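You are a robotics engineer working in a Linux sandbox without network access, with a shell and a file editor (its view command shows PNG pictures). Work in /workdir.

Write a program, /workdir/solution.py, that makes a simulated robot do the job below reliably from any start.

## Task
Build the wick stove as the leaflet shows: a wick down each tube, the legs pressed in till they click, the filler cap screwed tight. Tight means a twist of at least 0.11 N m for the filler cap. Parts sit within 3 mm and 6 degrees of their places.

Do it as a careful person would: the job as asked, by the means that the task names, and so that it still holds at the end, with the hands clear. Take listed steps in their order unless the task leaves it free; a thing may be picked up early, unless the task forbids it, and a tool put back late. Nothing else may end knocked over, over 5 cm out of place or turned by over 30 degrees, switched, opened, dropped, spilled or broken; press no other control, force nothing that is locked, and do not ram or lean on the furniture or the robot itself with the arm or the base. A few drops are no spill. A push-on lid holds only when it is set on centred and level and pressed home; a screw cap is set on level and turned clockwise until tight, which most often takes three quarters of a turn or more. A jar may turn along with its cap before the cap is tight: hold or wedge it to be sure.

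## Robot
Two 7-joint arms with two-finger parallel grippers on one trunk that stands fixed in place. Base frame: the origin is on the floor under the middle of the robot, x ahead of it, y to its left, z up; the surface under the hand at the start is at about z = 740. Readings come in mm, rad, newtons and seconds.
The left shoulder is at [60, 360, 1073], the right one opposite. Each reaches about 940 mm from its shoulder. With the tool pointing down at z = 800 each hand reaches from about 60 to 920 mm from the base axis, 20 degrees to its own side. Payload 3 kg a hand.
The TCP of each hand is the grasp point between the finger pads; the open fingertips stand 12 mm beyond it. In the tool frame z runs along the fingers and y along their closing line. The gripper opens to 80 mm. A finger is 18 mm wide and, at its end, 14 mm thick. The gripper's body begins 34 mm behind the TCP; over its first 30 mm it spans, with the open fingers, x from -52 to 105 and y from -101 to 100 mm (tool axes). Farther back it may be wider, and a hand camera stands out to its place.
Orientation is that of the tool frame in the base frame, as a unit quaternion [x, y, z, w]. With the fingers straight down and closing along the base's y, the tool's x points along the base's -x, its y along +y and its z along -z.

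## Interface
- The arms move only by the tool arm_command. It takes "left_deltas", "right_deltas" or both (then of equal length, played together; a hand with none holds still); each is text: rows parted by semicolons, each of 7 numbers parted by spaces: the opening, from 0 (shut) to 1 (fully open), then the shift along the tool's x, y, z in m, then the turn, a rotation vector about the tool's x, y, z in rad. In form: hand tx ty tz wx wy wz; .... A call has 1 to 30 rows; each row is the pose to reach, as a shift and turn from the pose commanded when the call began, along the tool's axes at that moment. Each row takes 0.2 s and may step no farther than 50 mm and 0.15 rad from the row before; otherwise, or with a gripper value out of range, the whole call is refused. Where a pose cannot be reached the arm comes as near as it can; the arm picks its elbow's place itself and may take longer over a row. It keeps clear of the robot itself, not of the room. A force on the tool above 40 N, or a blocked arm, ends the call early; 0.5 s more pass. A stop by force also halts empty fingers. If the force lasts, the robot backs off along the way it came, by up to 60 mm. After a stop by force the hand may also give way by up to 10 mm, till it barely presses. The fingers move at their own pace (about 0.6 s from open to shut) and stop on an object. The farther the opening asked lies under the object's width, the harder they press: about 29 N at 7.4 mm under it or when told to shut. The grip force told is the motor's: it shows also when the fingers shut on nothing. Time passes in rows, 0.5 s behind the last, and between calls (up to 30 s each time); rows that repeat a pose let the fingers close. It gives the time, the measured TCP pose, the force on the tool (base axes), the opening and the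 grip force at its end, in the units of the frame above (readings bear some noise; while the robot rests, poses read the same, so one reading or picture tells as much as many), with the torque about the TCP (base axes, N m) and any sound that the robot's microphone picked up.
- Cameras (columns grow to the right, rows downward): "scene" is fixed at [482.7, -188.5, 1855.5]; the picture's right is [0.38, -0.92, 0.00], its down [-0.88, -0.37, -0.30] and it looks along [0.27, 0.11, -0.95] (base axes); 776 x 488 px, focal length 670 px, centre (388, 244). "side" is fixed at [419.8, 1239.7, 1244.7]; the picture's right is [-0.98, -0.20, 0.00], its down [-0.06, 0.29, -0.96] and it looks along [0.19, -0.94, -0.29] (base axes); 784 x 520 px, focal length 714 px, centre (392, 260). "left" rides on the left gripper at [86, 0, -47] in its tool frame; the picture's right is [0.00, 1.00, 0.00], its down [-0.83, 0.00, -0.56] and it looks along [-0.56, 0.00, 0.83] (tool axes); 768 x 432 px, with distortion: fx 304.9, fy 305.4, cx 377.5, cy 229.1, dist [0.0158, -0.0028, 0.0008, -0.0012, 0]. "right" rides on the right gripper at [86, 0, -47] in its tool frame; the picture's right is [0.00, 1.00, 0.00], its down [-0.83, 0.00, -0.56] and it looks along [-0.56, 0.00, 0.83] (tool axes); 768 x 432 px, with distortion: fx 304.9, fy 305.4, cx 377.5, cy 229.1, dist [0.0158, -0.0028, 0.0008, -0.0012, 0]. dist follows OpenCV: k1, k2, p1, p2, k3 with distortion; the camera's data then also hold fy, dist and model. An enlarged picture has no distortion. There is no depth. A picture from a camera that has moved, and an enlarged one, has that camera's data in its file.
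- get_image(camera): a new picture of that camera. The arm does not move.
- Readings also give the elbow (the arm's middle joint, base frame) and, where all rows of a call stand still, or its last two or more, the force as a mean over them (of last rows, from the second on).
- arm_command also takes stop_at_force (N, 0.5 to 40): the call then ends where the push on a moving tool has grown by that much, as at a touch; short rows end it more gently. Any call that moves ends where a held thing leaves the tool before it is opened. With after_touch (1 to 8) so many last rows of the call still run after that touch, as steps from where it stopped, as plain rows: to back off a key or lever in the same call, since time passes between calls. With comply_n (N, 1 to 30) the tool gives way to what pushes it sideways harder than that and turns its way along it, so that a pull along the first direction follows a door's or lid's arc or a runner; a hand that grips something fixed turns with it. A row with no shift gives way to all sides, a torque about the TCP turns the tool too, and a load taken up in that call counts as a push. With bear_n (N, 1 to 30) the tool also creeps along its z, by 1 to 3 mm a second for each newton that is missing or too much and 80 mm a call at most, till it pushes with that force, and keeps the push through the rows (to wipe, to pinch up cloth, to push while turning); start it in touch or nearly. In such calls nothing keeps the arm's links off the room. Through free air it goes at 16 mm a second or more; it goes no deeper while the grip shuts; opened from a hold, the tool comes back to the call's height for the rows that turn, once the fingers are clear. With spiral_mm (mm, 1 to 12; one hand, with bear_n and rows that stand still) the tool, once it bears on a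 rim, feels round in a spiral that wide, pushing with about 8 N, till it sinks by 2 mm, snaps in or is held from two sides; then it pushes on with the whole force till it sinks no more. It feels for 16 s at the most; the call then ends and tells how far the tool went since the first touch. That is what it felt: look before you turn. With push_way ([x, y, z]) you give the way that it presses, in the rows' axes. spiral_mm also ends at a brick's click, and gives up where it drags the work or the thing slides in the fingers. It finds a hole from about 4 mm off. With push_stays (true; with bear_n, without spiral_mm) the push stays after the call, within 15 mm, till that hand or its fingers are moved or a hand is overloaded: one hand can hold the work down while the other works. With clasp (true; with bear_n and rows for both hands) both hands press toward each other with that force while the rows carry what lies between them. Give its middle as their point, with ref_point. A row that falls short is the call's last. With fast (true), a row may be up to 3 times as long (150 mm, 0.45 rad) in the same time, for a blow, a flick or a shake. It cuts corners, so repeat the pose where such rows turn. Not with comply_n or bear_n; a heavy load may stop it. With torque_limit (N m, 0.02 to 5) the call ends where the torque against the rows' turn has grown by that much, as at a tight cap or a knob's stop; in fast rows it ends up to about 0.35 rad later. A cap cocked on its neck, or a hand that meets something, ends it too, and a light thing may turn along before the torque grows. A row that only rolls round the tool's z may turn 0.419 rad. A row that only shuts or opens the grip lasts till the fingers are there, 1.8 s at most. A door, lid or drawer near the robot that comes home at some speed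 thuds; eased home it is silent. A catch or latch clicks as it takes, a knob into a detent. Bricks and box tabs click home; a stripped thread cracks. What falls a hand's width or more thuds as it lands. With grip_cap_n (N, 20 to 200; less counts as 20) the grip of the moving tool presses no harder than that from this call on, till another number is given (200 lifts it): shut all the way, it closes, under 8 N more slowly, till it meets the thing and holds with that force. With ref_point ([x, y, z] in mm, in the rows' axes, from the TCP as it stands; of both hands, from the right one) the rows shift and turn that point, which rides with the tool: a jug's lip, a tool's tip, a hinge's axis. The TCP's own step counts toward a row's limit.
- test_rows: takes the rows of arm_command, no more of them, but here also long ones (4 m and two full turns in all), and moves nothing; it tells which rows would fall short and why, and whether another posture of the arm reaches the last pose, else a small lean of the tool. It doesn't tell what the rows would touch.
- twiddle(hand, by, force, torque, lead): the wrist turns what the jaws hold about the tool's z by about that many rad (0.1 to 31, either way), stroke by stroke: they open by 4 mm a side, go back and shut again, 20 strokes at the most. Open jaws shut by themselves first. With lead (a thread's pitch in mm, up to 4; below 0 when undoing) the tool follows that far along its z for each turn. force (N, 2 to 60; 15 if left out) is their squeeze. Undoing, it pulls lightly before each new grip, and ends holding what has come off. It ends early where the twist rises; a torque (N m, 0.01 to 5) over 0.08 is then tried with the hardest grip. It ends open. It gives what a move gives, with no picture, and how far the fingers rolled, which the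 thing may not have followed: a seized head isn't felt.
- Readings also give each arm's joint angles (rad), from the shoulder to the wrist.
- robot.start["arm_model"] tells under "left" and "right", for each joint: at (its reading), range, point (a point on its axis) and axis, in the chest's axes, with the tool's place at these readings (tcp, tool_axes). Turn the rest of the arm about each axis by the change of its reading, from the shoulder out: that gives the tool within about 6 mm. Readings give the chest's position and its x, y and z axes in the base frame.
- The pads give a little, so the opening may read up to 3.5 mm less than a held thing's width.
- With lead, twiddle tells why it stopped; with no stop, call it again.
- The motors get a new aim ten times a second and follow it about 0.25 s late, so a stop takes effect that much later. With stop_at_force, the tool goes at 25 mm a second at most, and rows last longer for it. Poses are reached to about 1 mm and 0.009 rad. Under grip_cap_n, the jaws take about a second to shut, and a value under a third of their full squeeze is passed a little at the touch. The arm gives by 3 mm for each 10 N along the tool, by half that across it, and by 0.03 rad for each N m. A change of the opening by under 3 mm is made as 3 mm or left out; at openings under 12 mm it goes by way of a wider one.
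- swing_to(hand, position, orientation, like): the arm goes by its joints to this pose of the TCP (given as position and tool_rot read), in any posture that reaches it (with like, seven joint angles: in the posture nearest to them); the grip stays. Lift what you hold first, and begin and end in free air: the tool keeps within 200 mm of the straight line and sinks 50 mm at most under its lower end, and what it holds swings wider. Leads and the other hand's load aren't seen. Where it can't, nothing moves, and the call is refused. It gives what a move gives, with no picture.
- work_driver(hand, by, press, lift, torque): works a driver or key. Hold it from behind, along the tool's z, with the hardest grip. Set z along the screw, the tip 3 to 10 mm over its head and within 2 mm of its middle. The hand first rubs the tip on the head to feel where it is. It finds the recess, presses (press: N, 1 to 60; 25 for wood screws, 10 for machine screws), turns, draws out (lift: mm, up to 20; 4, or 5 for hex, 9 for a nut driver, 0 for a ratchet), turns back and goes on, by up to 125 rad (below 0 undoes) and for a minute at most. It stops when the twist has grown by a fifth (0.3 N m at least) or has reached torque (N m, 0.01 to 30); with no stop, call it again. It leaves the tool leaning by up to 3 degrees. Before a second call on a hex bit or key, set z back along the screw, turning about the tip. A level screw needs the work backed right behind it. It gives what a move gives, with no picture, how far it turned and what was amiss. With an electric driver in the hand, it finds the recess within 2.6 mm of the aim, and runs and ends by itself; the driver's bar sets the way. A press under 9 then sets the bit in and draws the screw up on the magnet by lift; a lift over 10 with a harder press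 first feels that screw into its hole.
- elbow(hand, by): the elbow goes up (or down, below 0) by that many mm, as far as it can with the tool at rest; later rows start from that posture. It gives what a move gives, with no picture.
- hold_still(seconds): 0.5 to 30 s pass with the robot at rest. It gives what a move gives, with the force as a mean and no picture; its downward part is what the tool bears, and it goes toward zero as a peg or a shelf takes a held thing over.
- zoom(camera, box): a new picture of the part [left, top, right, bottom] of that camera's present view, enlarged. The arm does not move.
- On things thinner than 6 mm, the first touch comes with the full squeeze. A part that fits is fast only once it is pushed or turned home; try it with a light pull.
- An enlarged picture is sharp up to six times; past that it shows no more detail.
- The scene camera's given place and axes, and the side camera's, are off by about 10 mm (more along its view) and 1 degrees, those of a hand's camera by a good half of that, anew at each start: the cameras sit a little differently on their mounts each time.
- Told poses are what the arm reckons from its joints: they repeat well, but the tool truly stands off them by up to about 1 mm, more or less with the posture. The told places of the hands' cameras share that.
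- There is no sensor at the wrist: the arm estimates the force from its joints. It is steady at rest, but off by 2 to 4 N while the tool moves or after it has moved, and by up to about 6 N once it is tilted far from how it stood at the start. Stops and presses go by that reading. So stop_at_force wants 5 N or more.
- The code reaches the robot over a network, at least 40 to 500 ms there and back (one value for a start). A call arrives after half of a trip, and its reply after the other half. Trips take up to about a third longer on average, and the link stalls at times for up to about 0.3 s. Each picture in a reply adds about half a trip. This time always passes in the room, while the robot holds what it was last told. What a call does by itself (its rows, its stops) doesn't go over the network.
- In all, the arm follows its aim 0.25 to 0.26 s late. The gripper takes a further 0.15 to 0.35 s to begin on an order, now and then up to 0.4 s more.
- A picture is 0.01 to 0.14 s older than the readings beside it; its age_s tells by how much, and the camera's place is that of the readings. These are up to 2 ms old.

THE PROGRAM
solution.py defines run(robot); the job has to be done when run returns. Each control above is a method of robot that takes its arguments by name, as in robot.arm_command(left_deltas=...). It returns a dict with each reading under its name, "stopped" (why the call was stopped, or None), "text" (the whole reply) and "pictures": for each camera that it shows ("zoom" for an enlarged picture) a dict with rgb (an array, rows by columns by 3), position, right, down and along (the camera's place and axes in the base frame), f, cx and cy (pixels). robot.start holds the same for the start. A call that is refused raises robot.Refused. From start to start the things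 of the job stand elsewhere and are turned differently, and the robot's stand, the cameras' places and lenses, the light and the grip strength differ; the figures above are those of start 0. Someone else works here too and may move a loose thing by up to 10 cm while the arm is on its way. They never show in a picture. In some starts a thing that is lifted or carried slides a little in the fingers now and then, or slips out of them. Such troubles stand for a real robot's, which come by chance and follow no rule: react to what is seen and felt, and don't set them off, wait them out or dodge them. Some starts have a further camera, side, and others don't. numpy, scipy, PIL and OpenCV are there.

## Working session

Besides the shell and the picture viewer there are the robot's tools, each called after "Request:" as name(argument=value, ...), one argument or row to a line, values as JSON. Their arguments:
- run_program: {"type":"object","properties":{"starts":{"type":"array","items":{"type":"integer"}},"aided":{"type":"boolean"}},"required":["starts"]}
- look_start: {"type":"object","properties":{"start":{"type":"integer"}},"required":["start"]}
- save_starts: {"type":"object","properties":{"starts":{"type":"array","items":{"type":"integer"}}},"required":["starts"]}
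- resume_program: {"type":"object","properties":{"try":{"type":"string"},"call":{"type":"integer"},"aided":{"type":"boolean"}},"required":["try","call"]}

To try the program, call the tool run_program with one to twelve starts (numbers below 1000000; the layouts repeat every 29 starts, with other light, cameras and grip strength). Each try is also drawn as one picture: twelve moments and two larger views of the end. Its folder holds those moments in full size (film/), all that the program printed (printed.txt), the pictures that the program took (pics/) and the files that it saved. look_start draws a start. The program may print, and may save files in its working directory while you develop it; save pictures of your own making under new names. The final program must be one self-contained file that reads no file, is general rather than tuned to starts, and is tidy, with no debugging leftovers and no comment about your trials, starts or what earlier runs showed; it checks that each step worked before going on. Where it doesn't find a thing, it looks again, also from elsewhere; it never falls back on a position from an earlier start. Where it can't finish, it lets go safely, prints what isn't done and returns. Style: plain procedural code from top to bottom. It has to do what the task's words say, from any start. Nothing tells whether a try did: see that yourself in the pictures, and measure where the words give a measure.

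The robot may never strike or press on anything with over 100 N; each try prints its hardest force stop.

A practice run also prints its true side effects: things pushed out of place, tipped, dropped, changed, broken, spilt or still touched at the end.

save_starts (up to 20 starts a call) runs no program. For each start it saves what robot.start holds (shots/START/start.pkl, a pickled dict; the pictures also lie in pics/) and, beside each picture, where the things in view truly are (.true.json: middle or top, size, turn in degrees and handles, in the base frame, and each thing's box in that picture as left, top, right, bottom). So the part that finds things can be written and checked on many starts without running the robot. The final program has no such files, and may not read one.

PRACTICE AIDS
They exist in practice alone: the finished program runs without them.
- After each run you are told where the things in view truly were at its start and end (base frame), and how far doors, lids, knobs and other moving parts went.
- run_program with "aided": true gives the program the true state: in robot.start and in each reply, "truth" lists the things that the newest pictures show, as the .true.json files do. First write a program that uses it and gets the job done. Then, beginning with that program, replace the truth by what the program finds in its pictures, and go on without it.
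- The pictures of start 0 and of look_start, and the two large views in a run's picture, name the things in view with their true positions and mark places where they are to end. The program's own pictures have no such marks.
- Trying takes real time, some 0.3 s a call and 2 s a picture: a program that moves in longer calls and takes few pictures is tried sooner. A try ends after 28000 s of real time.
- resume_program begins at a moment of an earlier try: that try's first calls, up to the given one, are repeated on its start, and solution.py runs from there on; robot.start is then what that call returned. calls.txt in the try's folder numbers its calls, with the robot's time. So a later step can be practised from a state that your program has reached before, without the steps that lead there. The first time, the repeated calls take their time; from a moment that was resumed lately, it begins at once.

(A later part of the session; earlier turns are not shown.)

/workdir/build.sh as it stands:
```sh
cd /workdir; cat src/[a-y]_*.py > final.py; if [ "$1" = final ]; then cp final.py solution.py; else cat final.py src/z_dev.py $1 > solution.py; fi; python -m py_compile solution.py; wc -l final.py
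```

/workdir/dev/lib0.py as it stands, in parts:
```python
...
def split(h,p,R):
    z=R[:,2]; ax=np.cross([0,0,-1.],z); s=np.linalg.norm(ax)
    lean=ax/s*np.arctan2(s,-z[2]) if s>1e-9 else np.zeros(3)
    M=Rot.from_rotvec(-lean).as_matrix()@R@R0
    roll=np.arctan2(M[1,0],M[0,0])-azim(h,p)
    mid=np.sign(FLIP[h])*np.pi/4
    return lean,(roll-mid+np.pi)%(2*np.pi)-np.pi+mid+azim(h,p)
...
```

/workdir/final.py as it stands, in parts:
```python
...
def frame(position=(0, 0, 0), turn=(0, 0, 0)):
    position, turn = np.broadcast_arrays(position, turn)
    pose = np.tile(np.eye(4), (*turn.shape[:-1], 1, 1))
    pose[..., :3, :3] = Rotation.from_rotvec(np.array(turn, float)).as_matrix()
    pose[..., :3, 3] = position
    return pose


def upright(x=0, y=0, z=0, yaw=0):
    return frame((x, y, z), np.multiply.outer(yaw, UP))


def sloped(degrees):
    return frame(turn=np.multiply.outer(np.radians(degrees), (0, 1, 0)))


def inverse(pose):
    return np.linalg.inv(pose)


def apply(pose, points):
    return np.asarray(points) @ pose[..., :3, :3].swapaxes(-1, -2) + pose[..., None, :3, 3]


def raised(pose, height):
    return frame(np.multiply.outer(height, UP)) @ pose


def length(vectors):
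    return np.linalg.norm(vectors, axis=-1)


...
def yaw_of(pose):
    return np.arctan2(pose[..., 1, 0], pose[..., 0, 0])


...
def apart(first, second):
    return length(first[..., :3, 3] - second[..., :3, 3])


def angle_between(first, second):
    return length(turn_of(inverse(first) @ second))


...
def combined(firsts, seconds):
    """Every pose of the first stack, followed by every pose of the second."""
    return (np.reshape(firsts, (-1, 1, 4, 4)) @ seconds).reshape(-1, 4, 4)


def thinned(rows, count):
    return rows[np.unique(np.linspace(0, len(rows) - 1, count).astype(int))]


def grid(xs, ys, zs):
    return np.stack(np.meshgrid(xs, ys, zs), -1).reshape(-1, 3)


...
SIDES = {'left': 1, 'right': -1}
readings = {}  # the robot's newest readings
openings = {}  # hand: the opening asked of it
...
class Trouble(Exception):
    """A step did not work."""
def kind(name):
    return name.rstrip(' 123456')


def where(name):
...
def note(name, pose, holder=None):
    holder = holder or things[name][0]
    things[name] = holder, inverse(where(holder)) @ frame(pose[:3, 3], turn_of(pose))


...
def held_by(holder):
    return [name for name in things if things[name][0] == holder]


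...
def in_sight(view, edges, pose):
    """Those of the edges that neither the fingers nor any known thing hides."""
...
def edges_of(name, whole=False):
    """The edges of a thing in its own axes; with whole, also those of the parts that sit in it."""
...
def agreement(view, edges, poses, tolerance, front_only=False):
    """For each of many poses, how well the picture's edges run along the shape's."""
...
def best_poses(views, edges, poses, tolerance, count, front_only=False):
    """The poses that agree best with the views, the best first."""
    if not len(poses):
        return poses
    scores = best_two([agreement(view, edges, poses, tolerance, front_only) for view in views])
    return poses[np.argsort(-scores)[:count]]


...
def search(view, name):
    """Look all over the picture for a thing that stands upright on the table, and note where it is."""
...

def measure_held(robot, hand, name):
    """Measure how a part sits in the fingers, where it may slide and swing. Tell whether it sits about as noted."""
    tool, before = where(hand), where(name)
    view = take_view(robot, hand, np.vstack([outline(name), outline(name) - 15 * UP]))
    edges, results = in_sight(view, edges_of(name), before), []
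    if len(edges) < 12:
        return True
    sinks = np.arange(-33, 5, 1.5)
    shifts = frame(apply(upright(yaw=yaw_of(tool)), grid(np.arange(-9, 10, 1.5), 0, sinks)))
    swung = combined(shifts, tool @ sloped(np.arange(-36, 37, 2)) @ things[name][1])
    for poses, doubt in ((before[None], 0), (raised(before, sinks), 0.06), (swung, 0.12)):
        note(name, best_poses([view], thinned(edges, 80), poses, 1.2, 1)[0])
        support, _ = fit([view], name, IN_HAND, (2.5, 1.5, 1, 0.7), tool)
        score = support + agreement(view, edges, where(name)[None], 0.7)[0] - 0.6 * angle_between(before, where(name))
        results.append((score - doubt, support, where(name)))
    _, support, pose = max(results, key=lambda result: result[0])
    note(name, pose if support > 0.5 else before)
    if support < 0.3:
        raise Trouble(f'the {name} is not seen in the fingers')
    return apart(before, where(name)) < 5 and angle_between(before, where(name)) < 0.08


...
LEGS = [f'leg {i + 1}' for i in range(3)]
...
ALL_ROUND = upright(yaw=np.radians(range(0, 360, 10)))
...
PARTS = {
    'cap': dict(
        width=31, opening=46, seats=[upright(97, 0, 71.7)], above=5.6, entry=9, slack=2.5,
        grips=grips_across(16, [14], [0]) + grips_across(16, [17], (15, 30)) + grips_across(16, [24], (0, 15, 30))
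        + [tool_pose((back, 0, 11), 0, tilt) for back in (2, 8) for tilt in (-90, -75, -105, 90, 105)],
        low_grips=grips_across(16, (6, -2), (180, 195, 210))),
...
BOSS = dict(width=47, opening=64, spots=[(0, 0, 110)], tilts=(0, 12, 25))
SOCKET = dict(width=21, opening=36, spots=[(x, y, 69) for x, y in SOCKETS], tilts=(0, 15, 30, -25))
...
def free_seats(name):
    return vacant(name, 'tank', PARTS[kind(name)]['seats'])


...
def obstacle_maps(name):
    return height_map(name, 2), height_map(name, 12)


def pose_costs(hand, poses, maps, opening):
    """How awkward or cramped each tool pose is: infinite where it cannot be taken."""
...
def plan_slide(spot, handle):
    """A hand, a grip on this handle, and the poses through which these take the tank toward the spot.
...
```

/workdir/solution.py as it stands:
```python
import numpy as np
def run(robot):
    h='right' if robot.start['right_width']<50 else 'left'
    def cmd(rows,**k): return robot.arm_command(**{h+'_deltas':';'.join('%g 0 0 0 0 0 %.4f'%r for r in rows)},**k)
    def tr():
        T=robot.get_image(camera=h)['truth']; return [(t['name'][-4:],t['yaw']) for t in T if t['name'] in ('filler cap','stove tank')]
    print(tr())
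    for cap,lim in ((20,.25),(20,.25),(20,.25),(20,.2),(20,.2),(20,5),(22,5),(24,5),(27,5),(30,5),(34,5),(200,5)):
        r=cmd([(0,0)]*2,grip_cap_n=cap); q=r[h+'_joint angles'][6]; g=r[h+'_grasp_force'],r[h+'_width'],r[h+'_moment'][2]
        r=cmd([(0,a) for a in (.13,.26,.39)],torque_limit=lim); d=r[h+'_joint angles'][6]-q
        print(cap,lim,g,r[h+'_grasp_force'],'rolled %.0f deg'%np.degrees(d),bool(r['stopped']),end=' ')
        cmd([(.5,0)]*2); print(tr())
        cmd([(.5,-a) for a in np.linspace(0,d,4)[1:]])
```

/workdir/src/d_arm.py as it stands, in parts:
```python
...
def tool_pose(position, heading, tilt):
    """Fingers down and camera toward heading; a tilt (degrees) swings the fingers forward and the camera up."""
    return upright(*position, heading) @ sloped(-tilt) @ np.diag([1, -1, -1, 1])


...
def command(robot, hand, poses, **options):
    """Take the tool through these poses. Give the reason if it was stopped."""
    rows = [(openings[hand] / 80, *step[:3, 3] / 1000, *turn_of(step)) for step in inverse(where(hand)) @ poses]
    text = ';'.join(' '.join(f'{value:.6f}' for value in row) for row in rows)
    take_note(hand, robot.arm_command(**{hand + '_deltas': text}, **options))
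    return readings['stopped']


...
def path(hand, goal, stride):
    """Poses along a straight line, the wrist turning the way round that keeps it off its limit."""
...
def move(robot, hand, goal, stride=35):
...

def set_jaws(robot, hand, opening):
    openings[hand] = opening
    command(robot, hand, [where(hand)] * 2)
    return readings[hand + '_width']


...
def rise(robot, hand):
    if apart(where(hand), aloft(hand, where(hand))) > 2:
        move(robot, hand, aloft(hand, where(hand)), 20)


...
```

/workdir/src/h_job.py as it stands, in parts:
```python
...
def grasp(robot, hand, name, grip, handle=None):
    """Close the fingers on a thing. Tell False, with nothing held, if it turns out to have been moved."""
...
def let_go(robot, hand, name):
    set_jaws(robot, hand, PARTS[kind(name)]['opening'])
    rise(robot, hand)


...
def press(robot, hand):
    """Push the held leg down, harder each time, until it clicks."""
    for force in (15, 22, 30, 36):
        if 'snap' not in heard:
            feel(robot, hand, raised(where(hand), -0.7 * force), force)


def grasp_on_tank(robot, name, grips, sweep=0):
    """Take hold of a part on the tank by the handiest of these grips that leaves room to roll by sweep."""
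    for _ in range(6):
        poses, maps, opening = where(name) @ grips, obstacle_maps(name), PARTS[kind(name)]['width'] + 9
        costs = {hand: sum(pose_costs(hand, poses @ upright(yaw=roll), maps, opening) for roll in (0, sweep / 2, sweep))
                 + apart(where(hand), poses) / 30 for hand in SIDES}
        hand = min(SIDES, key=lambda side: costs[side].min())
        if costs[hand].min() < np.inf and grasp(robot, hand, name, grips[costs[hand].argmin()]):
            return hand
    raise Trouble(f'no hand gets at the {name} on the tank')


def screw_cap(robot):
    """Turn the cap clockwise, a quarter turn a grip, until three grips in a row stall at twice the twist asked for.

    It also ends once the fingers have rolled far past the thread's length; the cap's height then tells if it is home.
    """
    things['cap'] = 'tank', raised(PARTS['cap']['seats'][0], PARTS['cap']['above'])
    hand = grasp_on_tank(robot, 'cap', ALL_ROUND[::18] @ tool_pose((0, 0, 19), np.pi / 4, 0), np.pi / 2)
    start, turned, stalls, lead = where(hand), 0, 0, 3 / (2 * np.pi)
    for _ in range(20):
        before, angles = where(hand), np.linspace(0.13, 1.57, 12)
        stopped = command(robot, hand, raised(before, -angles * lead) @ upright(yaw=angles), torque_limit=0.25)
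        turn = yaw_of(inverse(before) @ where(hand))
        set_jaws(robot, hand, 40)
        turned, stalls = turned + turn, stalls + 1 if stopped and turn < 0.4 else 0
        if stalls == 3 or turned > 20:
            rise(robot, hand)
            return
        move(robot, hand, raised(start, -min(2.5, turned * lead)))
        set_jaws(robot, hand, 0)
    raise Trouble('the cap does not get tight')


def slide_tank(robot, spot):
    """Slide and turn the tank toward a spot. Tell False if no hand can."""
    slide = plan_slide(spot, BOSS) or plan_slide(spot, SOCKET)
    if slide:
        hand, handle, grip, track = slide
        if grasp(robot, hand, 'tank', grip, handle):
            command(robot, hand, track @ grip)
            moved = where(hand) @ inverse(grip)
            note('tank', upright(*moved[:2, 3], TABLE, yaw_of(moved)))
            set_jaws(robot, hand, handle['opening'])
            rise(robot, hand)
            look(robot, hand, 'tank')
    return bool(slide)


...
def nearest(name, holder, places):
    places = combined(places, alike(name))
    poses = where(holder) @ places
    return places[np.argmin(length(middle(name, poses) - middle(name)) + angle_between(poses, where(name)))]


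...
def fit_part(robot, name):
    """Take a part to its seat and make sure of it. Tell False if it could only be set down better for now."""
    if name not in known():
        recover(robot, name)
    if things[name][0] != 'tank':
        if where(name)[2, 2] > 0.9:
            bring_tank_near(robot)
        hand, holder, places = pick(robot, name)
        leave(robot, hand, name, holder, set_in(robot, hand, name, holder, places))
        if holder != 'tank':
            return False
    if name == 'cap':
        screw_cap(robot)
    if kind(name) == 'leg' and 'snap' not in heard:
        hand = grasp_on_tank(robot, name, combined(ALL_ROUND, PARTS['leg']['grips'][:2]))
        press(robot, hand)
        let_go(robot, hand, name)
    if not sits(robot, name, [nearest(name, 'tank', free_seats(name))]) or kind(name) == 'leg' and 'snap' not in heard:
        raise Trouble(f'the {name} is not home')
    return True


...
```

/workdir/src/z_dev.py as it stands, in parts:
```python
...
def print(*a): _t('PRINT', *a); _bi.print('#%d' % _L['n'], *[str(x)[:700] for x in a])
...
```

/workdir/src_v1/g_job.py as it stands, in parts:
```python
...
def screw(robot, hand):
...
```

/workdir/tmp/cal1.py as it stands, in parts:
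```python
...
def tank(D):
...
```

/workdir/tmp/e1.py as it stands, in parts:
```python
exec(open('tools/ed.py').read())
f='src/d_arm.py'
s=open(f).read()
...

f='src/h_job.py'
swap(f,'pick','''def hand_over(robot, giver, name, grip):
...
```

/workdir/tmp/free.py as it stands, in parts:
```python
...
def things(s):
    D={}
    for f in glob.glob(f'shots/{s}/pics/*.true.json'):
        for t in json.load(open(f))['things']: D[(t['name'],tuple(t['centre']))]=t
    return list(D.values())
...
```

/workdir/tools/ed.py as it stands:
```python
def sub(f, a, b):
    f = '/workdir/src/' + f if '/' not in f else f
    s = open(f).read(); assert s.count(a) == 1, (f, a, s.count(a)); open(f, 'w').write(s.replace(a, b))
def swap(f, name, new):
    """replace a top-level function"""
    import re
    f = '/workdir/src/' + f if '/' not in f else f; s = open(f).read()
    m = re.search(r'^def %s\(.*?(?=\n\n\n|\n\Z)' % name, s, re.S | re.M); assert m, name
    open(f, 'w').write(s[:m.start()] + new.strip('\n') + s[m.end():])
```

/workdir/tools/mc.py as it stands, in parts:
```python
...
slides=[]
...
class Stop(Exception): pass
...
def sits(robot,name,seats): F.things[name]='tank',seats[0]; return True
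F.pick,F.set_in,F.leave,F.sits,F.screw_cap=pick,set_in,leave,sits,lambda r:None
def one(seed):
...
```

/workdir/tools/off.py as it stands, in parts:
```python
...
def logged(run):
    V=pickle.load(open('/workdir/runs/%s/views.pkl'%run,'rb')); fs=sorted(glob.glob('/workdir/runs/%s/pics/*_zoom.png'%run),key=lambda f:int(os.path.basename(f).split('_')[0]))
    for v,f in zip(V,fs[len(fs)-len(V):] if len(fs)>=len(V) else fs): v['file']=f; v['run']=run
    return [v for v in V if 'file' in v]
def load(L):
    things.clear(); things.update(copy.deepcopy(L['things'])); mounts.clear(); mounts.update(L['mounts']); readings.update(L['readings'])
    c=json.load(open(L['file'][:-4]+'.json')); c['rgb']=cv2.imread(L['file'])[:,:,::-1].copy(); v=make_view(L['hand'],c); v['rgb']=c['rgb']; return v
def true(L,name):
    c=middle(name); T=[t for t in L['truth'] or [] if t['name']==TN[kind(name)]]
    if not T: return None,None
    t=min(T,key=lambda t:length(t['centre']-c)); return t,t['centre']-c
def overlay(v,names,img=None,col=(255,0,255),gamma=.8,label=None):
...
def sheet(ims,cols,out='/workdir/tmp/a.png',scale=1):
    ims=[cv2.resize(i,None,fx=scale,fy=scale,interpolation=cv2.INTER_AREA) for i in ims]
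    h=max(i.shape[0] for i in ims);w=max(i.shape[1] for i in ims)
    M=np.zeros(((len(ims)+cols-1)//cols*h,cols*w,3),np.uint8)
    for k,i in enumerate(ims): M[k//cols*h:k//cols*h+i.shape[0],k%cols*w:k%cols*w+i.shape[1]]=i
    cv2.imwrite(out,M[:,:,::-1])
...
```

Request:
resume_program(
  try="027_start93",
  call=102,
  aided=true,
)

```text
start 93: the program ran to its end; ended at 274 s after 61 calls; force stops 0; side effects: none; picture: runs/028_start93/film.png
truly, at the start (base frame, mm): stove tank middle [779.0, 65.0, 792.0], turned -92.0 degrees; cotton wick middle [574.0, 328.0, 777.0], turned -93.0 degrees; cotton wick middle [614.0, 325.0, 777.0], turned -93.0 degrees; cotton wick middle [571.0, 288.0, 777.0], turned -93.0 degrees; cotton wick middle [611.0, 285.0, 777.0], turned -93.0 degrees; cotton wick middle [569.0, 248.0, 777.0], turned -93.0 degrees; cotton wick middle [609.0, 245.0, 777.0], turned -93.0 degrees; small burner sleeve middle [898.0, 300.0, 776.0], turned 144.0 degrees; large burner sleeve middle [771.0, 416.0, 775.0], turned -8.0 degrees; pan ring middle [808.0, -213.0, 755.0], turned 5.0 degrees; filler cap middle [547.0, -161.0, 751.0], turned 5.0 degrees; stove leg middle [612.0, -136.0, 811.0], turned -88.0 degrees; stove leg middle [613.0, -181.0, 811.0], turned -88.0 degrees; stove leg middle [615.0, -226.0, 811.0], turned -88.0 degrees; wick block middle [591.0, 287.0, 753.0], turned -93.0 degrees; leg block middle [613.0, -181.0, 755.0], turned -88.0 degrees
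truly, at the end (base frame, mm): stove tank middle [664.0, -35.0, 792.0], turned -144.0 degrees; cotton wick middle [574.0, 328.0, 777.0], turned -93.0 degrees; cotton wick middle [614.0, 325.0, 777.0], turned -93.0 degrees; cotton wick middle [571.0, 288.0, 777.0], turned -93.0 degrees; cotton wick middle [611.0, 285.0, 777.0], turned -93.0 degrees; cotton wick middle [569.0, 248.0, 777.0], turned -93.0 degrees; cotton wick middle [609.0, 245.0, 777.0], turned -93.0 degrees; small burner sleeve middle [898.0, 300.0, 776.0], turned 144.0 degrees; large burner sleeve middle [771.0, 416.0, 775.0], turned -8.0 degrees; pan ring middle [808.0, -213.0, 755.0], turned 5.0 degrees; filler cap middle [607.0, 44.0, 822.0], turned -39.0 degrees; stove leg middle [570.0, -158.0, 811.0], turned -68.0 degrees; stove leg middle [588.0, -200.0, 811.0], turned -67.0 degrees; stove leg middle [606.0, -241.0, 811.0], turned -67.0 degrees; wick block middle [591.0, 287.0, 753.0], turned -93.0 degrees; leg block middle [588.0, -200.0, 755.0], turned -67.0 degrees
[('tank', -102.0), (' cap', 18.0)]
20 0.25 (18.4, 30.9, 0.27) 19.1 rolled 20 deg False [('tank', -102.0), (' cap', 3.0)]
20 0.25 (19.0, 31.2, 0.01) 18.7 rolled 19 deg False [('tank', -102.0), (' cap', 3.0)]
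20 0.25 (18.9, 31.2, 0.08) 17.8 rolled 13 deg True [('tank', -102.0), (' cap', 3.0)]
20 0.2 (18.8, 31.2, 0.03) 18.7 rolled 7 deg True [('tank', -102.0), (' cap', 8.0)]
20 0.2 (18.8, 31.0, -0.04) 18.7 rolled 11 deg True [('tank', -102.0), (' cap', 3.0)]
20 5 (18.4, 31.0, -0.06) 19.1 rolled 20 deg False [('tank', -102.0), (' cap', 3.0)]
22 5 (20.4, 31.0, 0.05) 21.3 rolled 20 deg False [('tank', -102.0), (' cap', 3.0)]
24 5 (23.0, 30.9, -0.08) 24.4 rolled 20 deg False [('tank', -103.0), (' cap', 2.0)]
27 5 (24.1, 30.7, 0.05) 24.4 rolled 20 deg False [('tank', -118.0), (' cap', -13.0)]
30 5 (24.4, 31.0, 0.06) 23.9 rolled 20 deg False [('tank', -118.0), (' cap', -13.0)]
34 5 (31.3, 30.9, 0.0) 30.8 rolled 20 deg False [('tank', -124.0), (' cap', -19.0)]
200 5 (40.7, 30.7, 0.11) 40.8 rolled 20 deg False [('tank', -144.0), (' cap', -39.0)]
```

```bash
cd /workdir && cat tools/off.py; ls runs/027_start91/pics | sed -n '28,40p'
```

```text
"""offline access to logged views:  exec(open('tools/off.py').read())"""
import sys,glob,json,pickle,os,copy,time
exec(''.join(open(f).read() for f in sorted(glob.glob('/workdir/src/[a-y]_*.py'))))
np.set_printoptions(precision=2,suppress=True,linewidth=200)
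TN={'tank':'stove tank','ring':'pan ring','large sleeve':'large burner sleeve','small sleeve':'small burner sleeve','cap':'filler cap','leg block':'leg block','wick block':'wick block','wick':'cotton wick','leg':'stove leg'}
HH={'tank':52,'ring':15.5,'large sleeve':35,'small sleeve':36,'cap':11,'leg block':15,'wick block':13,'wick':31.5,'leg':65.5}
def logged(run):
    V=pickle.load(open('/workdir/runs/%s/views.pkl'%run,'rb')); fs=sorted(glob.glob('/workdir/runs/%s/pics/*_zoom.png'%run),key=lambda f:int(os.path.basename(f).split('_')[0]))
    for v,f in zip(V,fs[len(fs)-len(V):] if len(fs)>=len(V) else fs): v['file']=f; v['run']=run
    return [v for v in V if 'file' in v]
def load(L):
    things.clear(); things.update(copy.deepcopy(L['things'])); mounts.clear(); mounts.update(L['mounts']); readings.update(L['readings'])
    c=json.load(open(L['file'][:-4]+'.json')); c['rgb']=cv2.imread(L['file'])[:,:,::-1].copy(); v=make_view(L['hand'],c); v['rgb']=c['rgb']; return v
def true(L,name):
    c=middle(name); T=[t for t in L['truth'] or [] if t['name']==TN[kind(name)]]
    if not T: return None,None
    t=min(T,key=lambda t:length(t['centre']-c)); return t,t['centre']-c
def overlay(v,names,img=None,col=(255,0,255),gamma=.8,label=None):
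    if img is None: img=(255*(v['rgb']/255.)**gamma).astype(np.uint8)
    for name in names:
        if name not in known(): continue
        px,n,_=project(v,in_sight(v,edges_of(name),where(name)),where(name))
        for p,m in zip(px,n):
            t=np.array([m[1],-m[0]])*2
            cv2.line(img,tuple(np.round((p-t)*16).astype(int).tolist()),tuple(np.round((p+t)*16).astype(int).tolist()),col,1,cv2.LINE_AA,4)
    if label: cv2.putText(img,label,(5,22),0,.7,(0,255,255),2)
    return img
def sheet(ims,cols,out='/workdir/tmp/a.png',scale=1):
    ims=[cv2.resize(i,None,fx=scale,fy=scale,interpolation=cv2.INTER_AREA) for i in ims]
    h=max(i.shape[0] for i in ims);w=max(i.shape[1] for i in ims)
    M=np.zeros(((len(ims)+cols-1)//cols*h,cols*w,3),np.uint8)
    for k,i in enumerate(ims): M[k//cols*h:k//cols*h+i.shape[0],k%cols*w:k%cols*w+i.shape[1]]=i
    cv2.imwrite(out,M[:,:,::-1])
def tagged(run,name,tag,d=0):
    V=logged(run); return V[[i for i,v in enumerate(V) if v['tag']==(name,tag)][0]+d]
def load_plan(run,n):
    P=[p for p in pickle.load(open('/workdir/runs/%s/plans.pkl'%run,'rb')) if p['n']==n][0]
    things.clear(); things.update(copy.deepcopy(P['things'])); mounts.update(P['mounts']); readings.update(P['readings']); return P['name']
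046_zoom.png
055_zoom.json
055_zoom.png
058_zoom.json
058_zoom.png
060_zoom.json
060_zoom.png
066_zoom.json
066_zoom.png
070_zoom.json
070_zoom.png
071_zoom.json
071_zoom.png
```

```bash
cd /workdir && cat > tmp/w91.py <<'E'
exec(open('tools/off.py').read())
V=logged('027_start91'); ims=[]
for n in (122,125,129):
    L=[v for v in V if v['n']==n][0]; v=load(L)
    ims+= [overlay(v,['wick 1'],label=str(n))]
    if n==125: ims.append(v['rgb'])
sheet(ims,4,scale=.7)
E
python tmp/w91.py
```

```text
(no output)
```

View /workdir/tmp/a.png

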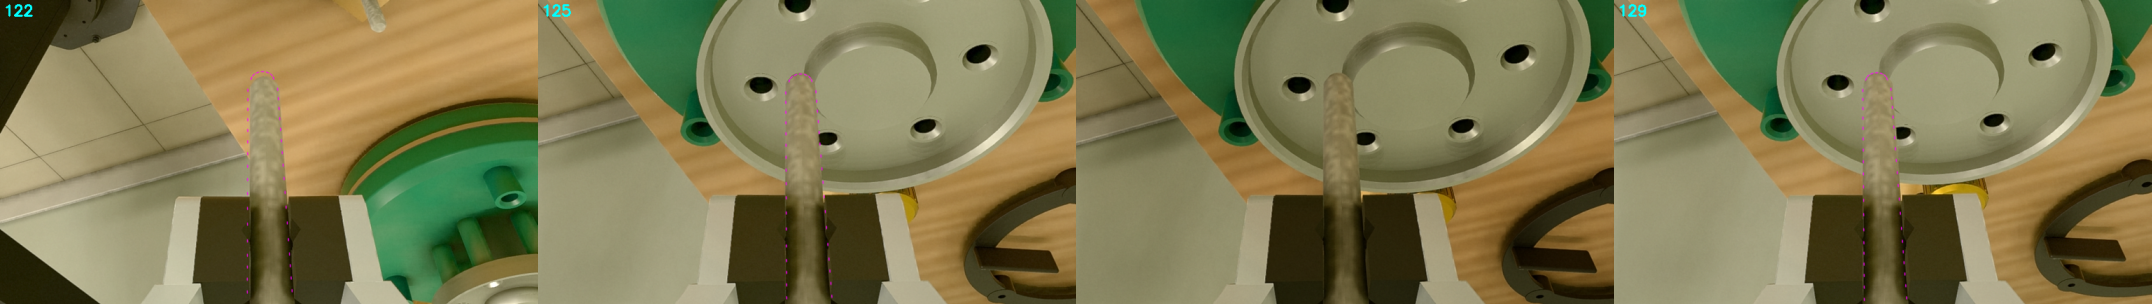

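```bash
cd /workdir && cat > tmp/mh.py <<'E'
exec(open('tools/off.py').read())
def scores(view,hand,name):
    tool, before = where(hand), where(name)
    edges, results = in_sight(view, edges_of(name), before), []
    if len(edges)<12: return None
    sinks = np.arange(-33, 5, 1.5)
    shifts = frame(apply(upright(yaw=yaw_of(tool)), grid(np.arange(-9, 10, 1.5), 0, sinks)))
    swung = combined(shifts, tool @ sloped(np.arange(-36, 37, 2)) @ things[name][1])
    for poses in (before[None], raised(before, sinks), swung):
        note(name, best_poses([view], thinned(edges, 80), poses, 1.2, 1)[0])
        support, _ = fit([view], name, IN_HAND, (2.5, 1.5, 1, 0.7), tool)
        score = support + agreement(view, edges, where(name)[None], 0.7)[0] - 0.6 * angle_between(before, where(name))
        side = length((where(name) @ inverse(before) @ tool - tool)[:2, 3])
        t,e=true(L,name)
        results.append([round(float(x),2) for x in (score, side, length(e) if t else -1)])
    return results
import collections
n=0;errs=collections.defaultdict(list)
for run in sys.argv[1:]:
    for L in logged(os.path.basename(run)):
        if 'measure_held' not in L['stack']: continue
        v=load(L); name=held_by(L['hand'])[0]; r=scores(v,L['hand'],name); n+=1
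        if r: errs[kind(name)].append(r[0][2])
        if r and (r[2][0]-r[0][0]>0.05 or r[1][0]-r[0][0]>0.04 or r[0][2]>2.5 and name!='ring'): print(run[5:],L['n'],name,r)
print(n,{k:np.round(np.median(v),2) for k,v in errs.items()})
E
time python tmp/mh.py runs/026_* runs/027_*
```

```text
026_start100 126 wick 1 [[1.2, 0.91, 0.95], [1.57, 0.57, 0.84], [1.12, 8.33, 19.53]]
026_start100 279 leg 1 [[1.79, 0.55, 1.81], [1.85, 0.6, 3.79], [1.7, 9.09, 33.32]]
026_start100 316 leg 3 [[1.71, 0.44, 2.37], [1.85, 0.58, 1.43], [1.84, 0.93, 1.99]]
026_start101 58 cap [[1.28, 1.62, 2.24], [1.56, 0.65, 0.66], [1.56, 0.65, 0.66]]
026_start101 238 small sleeve [[1.73, 0.28, 1.47], [1.73, 0.28, 1.47], [1.78, 1.09, 1.8]]
026_start101 294 leg 2 [[1.55, 0.16, 0.38], [1.66, 0.36, 2.9], [1.43, 5.73, 20.53]]
026_start101 297 leg 2 [[1.75, 0.21, 3.51], [1.75, 0.21, 3.51], [1.82, 3.06, 2.2]]
026_start87 322 large sleeve [[1.08, 0.37, 2.42], [1.66, 0.6, 0.64], [1.66, 0.6, 0.64]]
026_start87 358 leg 2 [[1.69, 0.41, 0.59], [1.73, 0.05, 1.35], [1.3, 2.24, 26.91]]
026_start87 361 leg 2 [[1.8, 1.13, 2.83], [1.8, 1.04, 1.37], [1.46, 8.78, 27.84]]
026_start94 442 leg 3 [[1.72, 0.69, 0.86], [1.76, 0.39, 2.12], [1.6, 0.42, 20.0]]
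026_start94 460 leg 3 [[1.76, 0.16, 0.63], [1.8, 0.22, 1.57], [1.63, 1.22, 19.6]]
026_start97 185 wick 4 [[1.64, 0.33, 0.24], [1.69, 0.23, 0.75], [1.23, 9.29, 20.41]]
026_start97 224 wick 6 [[1.7, 0.53, 0.37], [1.74, 0.13, 1.11], [1.23, 9.37, 20.18]]
026_start98 274 leg 1 [[1.82, 0.16, 0.56], [1.87, 0.17, 1.47], [1.61, 2.55, 21.77]]
026_start98 314 leg 3 [[1.73, 0.07, 0.71], [1.81, 0.12, 0.79], [1.73, 2.5, 28.01]]
027_start88 51 cap [[1.45, 0.06, 1.76], [1.45, 0.04, 1.85], [1.5, 0.24, 1.93]]
027_start88 54 cap [[1.54, 0.18, 0.75], [1.54, 0.18, 0.75], [1.6, 0.17, 0.9]]
027_start88 145 wick 2 [[1.55, 0.61, 0.95], [1.59, 0.46, 1.41], [0.94, 9.1, 19.07]]
027_start88 163 wick 3 [[1.63, 0.63, 1.17], [1.69, 0.72, 1.41], [1.09, 8.99, 20.01]]
027_start88 199 wick 5 [[1.61, 0.88, 1.16], [1.67, 0.57, 1.77], [1.24, 8.71, 16.0]]
027_start89 221 small sleeve [[1.66, 0.89, 0.88], [1.71, 0.81, 1.3], [1.39, 8.96, 13.17]]
027_start90 67 cap [[1.44, 0.09, 0.77], [1.44, 0.09, 0.77], [1.51, 0.23, 1.38]]
027_start90 134 wick 1 [[1.59, 0.37, 0.56], [1.64, 0.1, 0.8], [1.12, 8.62, 19.83]]
027_start91 54 cap [[1.39, 0.36, 0.16], [1.39, 0.36, 0.16], [1.54, 0.33, 0.67]]
027_start91 125 wick 1 [[1.47, 0.18, 0.7], [1.47, 0.18, 0.7], [1.65, 6.29, 8.6]]
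027_start91 129 wick 1 [[1.49, 0.68, 7.87], [1.49, 0.68, 7.87], [1.26, 5.45, 12.74]]
027_start91 136 wick 1 [[1.5, 0.46, 6.81], [1.5, 0.46, 6.81], [1.36, 8.39, 15.64]]
027_start91 143 wick 1 [[1.52, 0.52, 6.55], [1.52, 0.52, 6.55], [1.59, 0.78, 8.4]]
027_start91 150 wick 1 [[1.52, 0.83, 5.09], [1.53, 0.39, 6.1], [1.45, 7.03, 12.89]]
027_start91 157 wick 1 [[1.59, 0.64, 3.94], [1.59, 0.64, 3.94], [1.24, 8.35, 14.36]]
027_start91 164 wick 1 [[1.59, 0.33, 4.26], [1.54, 0.55, 3.55], [1.11, 8.71, 23.29]]
027_start91 171 wick 1 [[1.6, 0.2, 2.98], [1.59, 0.6, 2.14], [1.51, 8.15, 9.78]]
027_start91 267 wick 5 [[1.54, 0.35, 0.49], [1.62, 0.18, 0.76], [1.19, 8.22, 18.66]]
027_start93 56 cap [[1.52, 0.21, 1.73], [1.52, 0.21, 1.73], [1.58, 0.25, 2.19]]
027_start93 132 wick 1 [[1.41, 0.7, 2.97], [1.5, 0.82, 0.87], [1.12, 6.77, 17.51]]
027_start93 222 wick 6 [[1.48, 0.21, 0.72], [1.55, 0.23, 1.38], [0.97, 3.15, 16.27]]
027_start96 321 leg 3 [[1.83, 0.48, 0.44], [1.87, 0.43, 1.16], [1.52, 3.89, 29.78]]
426 {'cap': np.float64(0.76), 'wick': np.float64(0.79), 'small sleeve': np.float64(0.73), 'large sleeve': np.float64(1.35), 'leg': np.float64(0.86), 'ring': np.float64(2.1)}
real	2m11.919s
user	1m58.210s
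sys	0m13.912s
```

```bash
cd /workdir && python - <<'E'
exec(open('tools/ed.py').read())
sub('f_look.py','''        score = support + agreement(view, edges, where(name)[None], 0.7)[0] - 0.6 * angle_between(before, where(name))
        results.append((score - doubt, support, where(name)))
''','''        slid = where(name) @ inverse(before) @ tool
        doubt += 0.6 * angle_between(tool, slid) + 0.03 * length((slid - tool)[:2, 3])
        results.append((support + agreement(view, edges, where(name)[None], 0.7)[0] - doubt, support, where(name)))
''')
swap('d_arm.py','set_jaws','''
def set_jaws(robot, hand, opening, force=200):
    openings[hand] = opening
    command(robot, hand, [where(hand)] * 2, grip_cap_n=force)
    return readings[hand + '_width']
''')
swap('h_job.py','grasp_on_tank','''
def grasp_on_tank(robot, name, choices):
    """Take hold of a part on the tank. The choices, the best first, are grips and how far they must be free to roll."""
    for grips, sweep in choices * 4:
        poses, maps, opening = where(name) @ grips, obstacle_maps(name), PARTS[kind(name)]['width'] + 9
        rolls = upright(yaw=np.linspace(0, sweep, 5))
        costs = {hand: sum(pose_costs(hand, poses @ roll, maps, opening) for roll in rolls)
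                 + apart(where(hand), poses) / 20 for hand in SIDES}
        hand = min(SIDES, key=lambda side: costs[side].min())
        if costs[hand].min() < np.inf and grasp(robot, hand, name, grips[costs[hand].argmin()]):
            return hand, sweep
    raise Trouble(f'no hand gets at the {name} on the tank')


def click_leg(robot, name):
    """Press a leg that stands in its socket, unless it has clicked already. Tell whether it has clicked now."""
    if 'snap' not in heard:
        hand, _ = grasp_on_tank(robot, name, [(combined(ALL_ROUND, PARTS['leg']['grips'][:3]), 0)])
        press(robot, hand)
        let_go(robot, hand, name)
    return 'snap' in heard


def cap_grips(sweep):
    """Grips from which the fingers can roll by sweep without coming between the cap and the burner's rim."""
    headings = np.linspace(np.pi / 4, sweep - np.pi / 4, 7)
    return combined(ALL_ROUND[::18], tool_pose((0, 0, 19), headings, 0)), sweep
''')
swap('h_job.py','screw_cap','''
def screw_cap(robot):
    """Turn the cap clockwise, farther than its thread is long. Tell whether three more strokes then stall at 0.18 N m.

    The grip is light, so that the pads slip on the tight cap before the tank turns along.
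    """
    things['cap'] = 'tank', raised(PARTS['cap']['seats'][0], PARTS['cap']['above'])
    hand, sweep = grasp_on_tank(robot, 'cap', [cap_grips(sweep) for sweep in (np.pi / 2, 0.9, 0.5)])
    angles = np.linspace(0, sweep, 2 + int(sweep / 0.135))[1:]
    start, turned, stalls, lead = where(hand), 0, 0, 3 / (2 * np.pi)
    for _ in range(70):
        set_jaws(robot, hand, 0, 20)
        before = where(hand)
        stopped = command(robot, hand, raised(before, -angles * lead) @ upright(yaw=angles), torque_limit=0.18)
        turned += yaw_of(inverse(before) @ where(hand))
        stalls += bool(stopped) and turned * lead > PARTS['cap']['above'] + 0.7
        set_jaws(robot, hand, 40)
        if stalls == 3 or turned > 30:
            break
        move(robot, hand, raised(start, -min(2.5, turned * lead)))
    rise(robot, hand)
    return stalls == 3
''')
sub('h_job.py','''    if name == 'cap':
        screw_cap(robot)
    if kind(name) == 'leg' and 'snap' not in heard:
        hand = grasp_on_tank(robot, name, combined(ALL_ROUND, PARTS['leg']['grips'][:2]))
        press(robot, hand)
        let_go(robot, hand, name)
    if not sits(robot, name, [nearest(name, 'tank', free_seats(name))]) or kind(name) == 'leg' and 'snap' not in heard:
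''','''    fast = screw_cap(robot) if name == 'cap' else name not in LEGS or click_leg(robot, name)
    if not (sits(robot, name, [nearest(name, 'tank', free_seats(name))]) and fast):
''')
sub('tools/mc.py',"F.pick,F.set_in,F.leave,F.sits,F.screw_cap=pick,set_in,leave,sits,lambda r:None",'''def screw(robot):
    F.things['cap'] = 'tank', F.raised(F.PARTS['cap']['seats'][0], F.PARTS['cap']['above'])
    try: hand,sweep=F.grasp_on_tank(None,'cap',[F.cap_grips(s) for s in (np.pi/2,.9,.5)])
    except F.Trouble: raise Stop('no screw')
    if sweep<1.5: slides.append('sweep%.1f'%sweep)
    return True
F.pick,F.set_in,F.leave,F.sits,F.screw_cap,F.grasp=pick,set_in,leave,sits,screw,lambda *a:True''')
E
bash build.sh; awk 'length>120{print FILENAME": "FNR": "length}' src/[a-h]*.py
python - <<'E'
import glob,re
import numpy as np
out=[]
for f in sorted(glob.glob('/workdir/runs/02[367]*/trace.txt')):
    L=open(f).read().split('\n'); tot=0; seq=[]
    for i,l in enumerate(L):
        if re.search(r'\d (\w+/)*screw_cap [lr] ',l):
            m=re.search(r'stopped in row (\d+)',l)
            t=1.57 if not m else max(0,(int(m.group(1))-1.7)*.131)
            tot+=t; seq.append((tot,bool(m),t))
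    last=max(i for i,s in enumerate(seq) if s[2]>.45) if seq else None
    if seq: out.append(round(seq[last][0],1))
print(out)
E
time python tools/mc.py "list(range(500,640))+list(range(7,700,15))"
```

```text
1478 final.py
[12.2, 12.2, 12.6, 12.4, 12.6, 12.3, 12.6, 12.3, 11.9, 12.2, 12.3, 12.3, 12.3, 12.5, 12.6, 12.8, 12.2, 12.1, 13.6, 12.6, 12.4, 12.5, 12.5, 13.8, 12.3]
187 of 187 [('B0', 200), ('S10', 24), ('sweep0.9', 13), ('B1', 12), ('D:cap', 5), ('B3', 3), ('B2', 3), ('B4', 2), ('S9', 1), ('S0', 1)] steep/try 1.19
real	6m26.138s
user	12m11.651s
sys	0m30.479s
```

```bash
cd /workdir && python - <<'E'
exec(open('tools/ed.py').read())
sub('h_job.py','''        turned += yaw_of(inverse(before) @ where(hand))
        stalls += bool(stopped) and turned * lead > PARTS['cap']['above'] + 0.7
''','''        turn = yaw_of(inverse(before) @ where(hand))
        turned += turn
        if stopped and turn < 0.4 and turned * lead > PARTS['cap']['above'] + 1:
            stalls += 1
''')
sub('h_job.py','''    slide = plan_slide(spot, BOSS) or plan_slide(spot, SOCKET)
''','''    slide = plan_slide(spot, BOSS)
    if not slide and apart(spot, where('tank')) > 30:
        slide = plan_slide(spot, SOCKET)
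''')
E
bash build.sh
```

```text
1482 final.py
```

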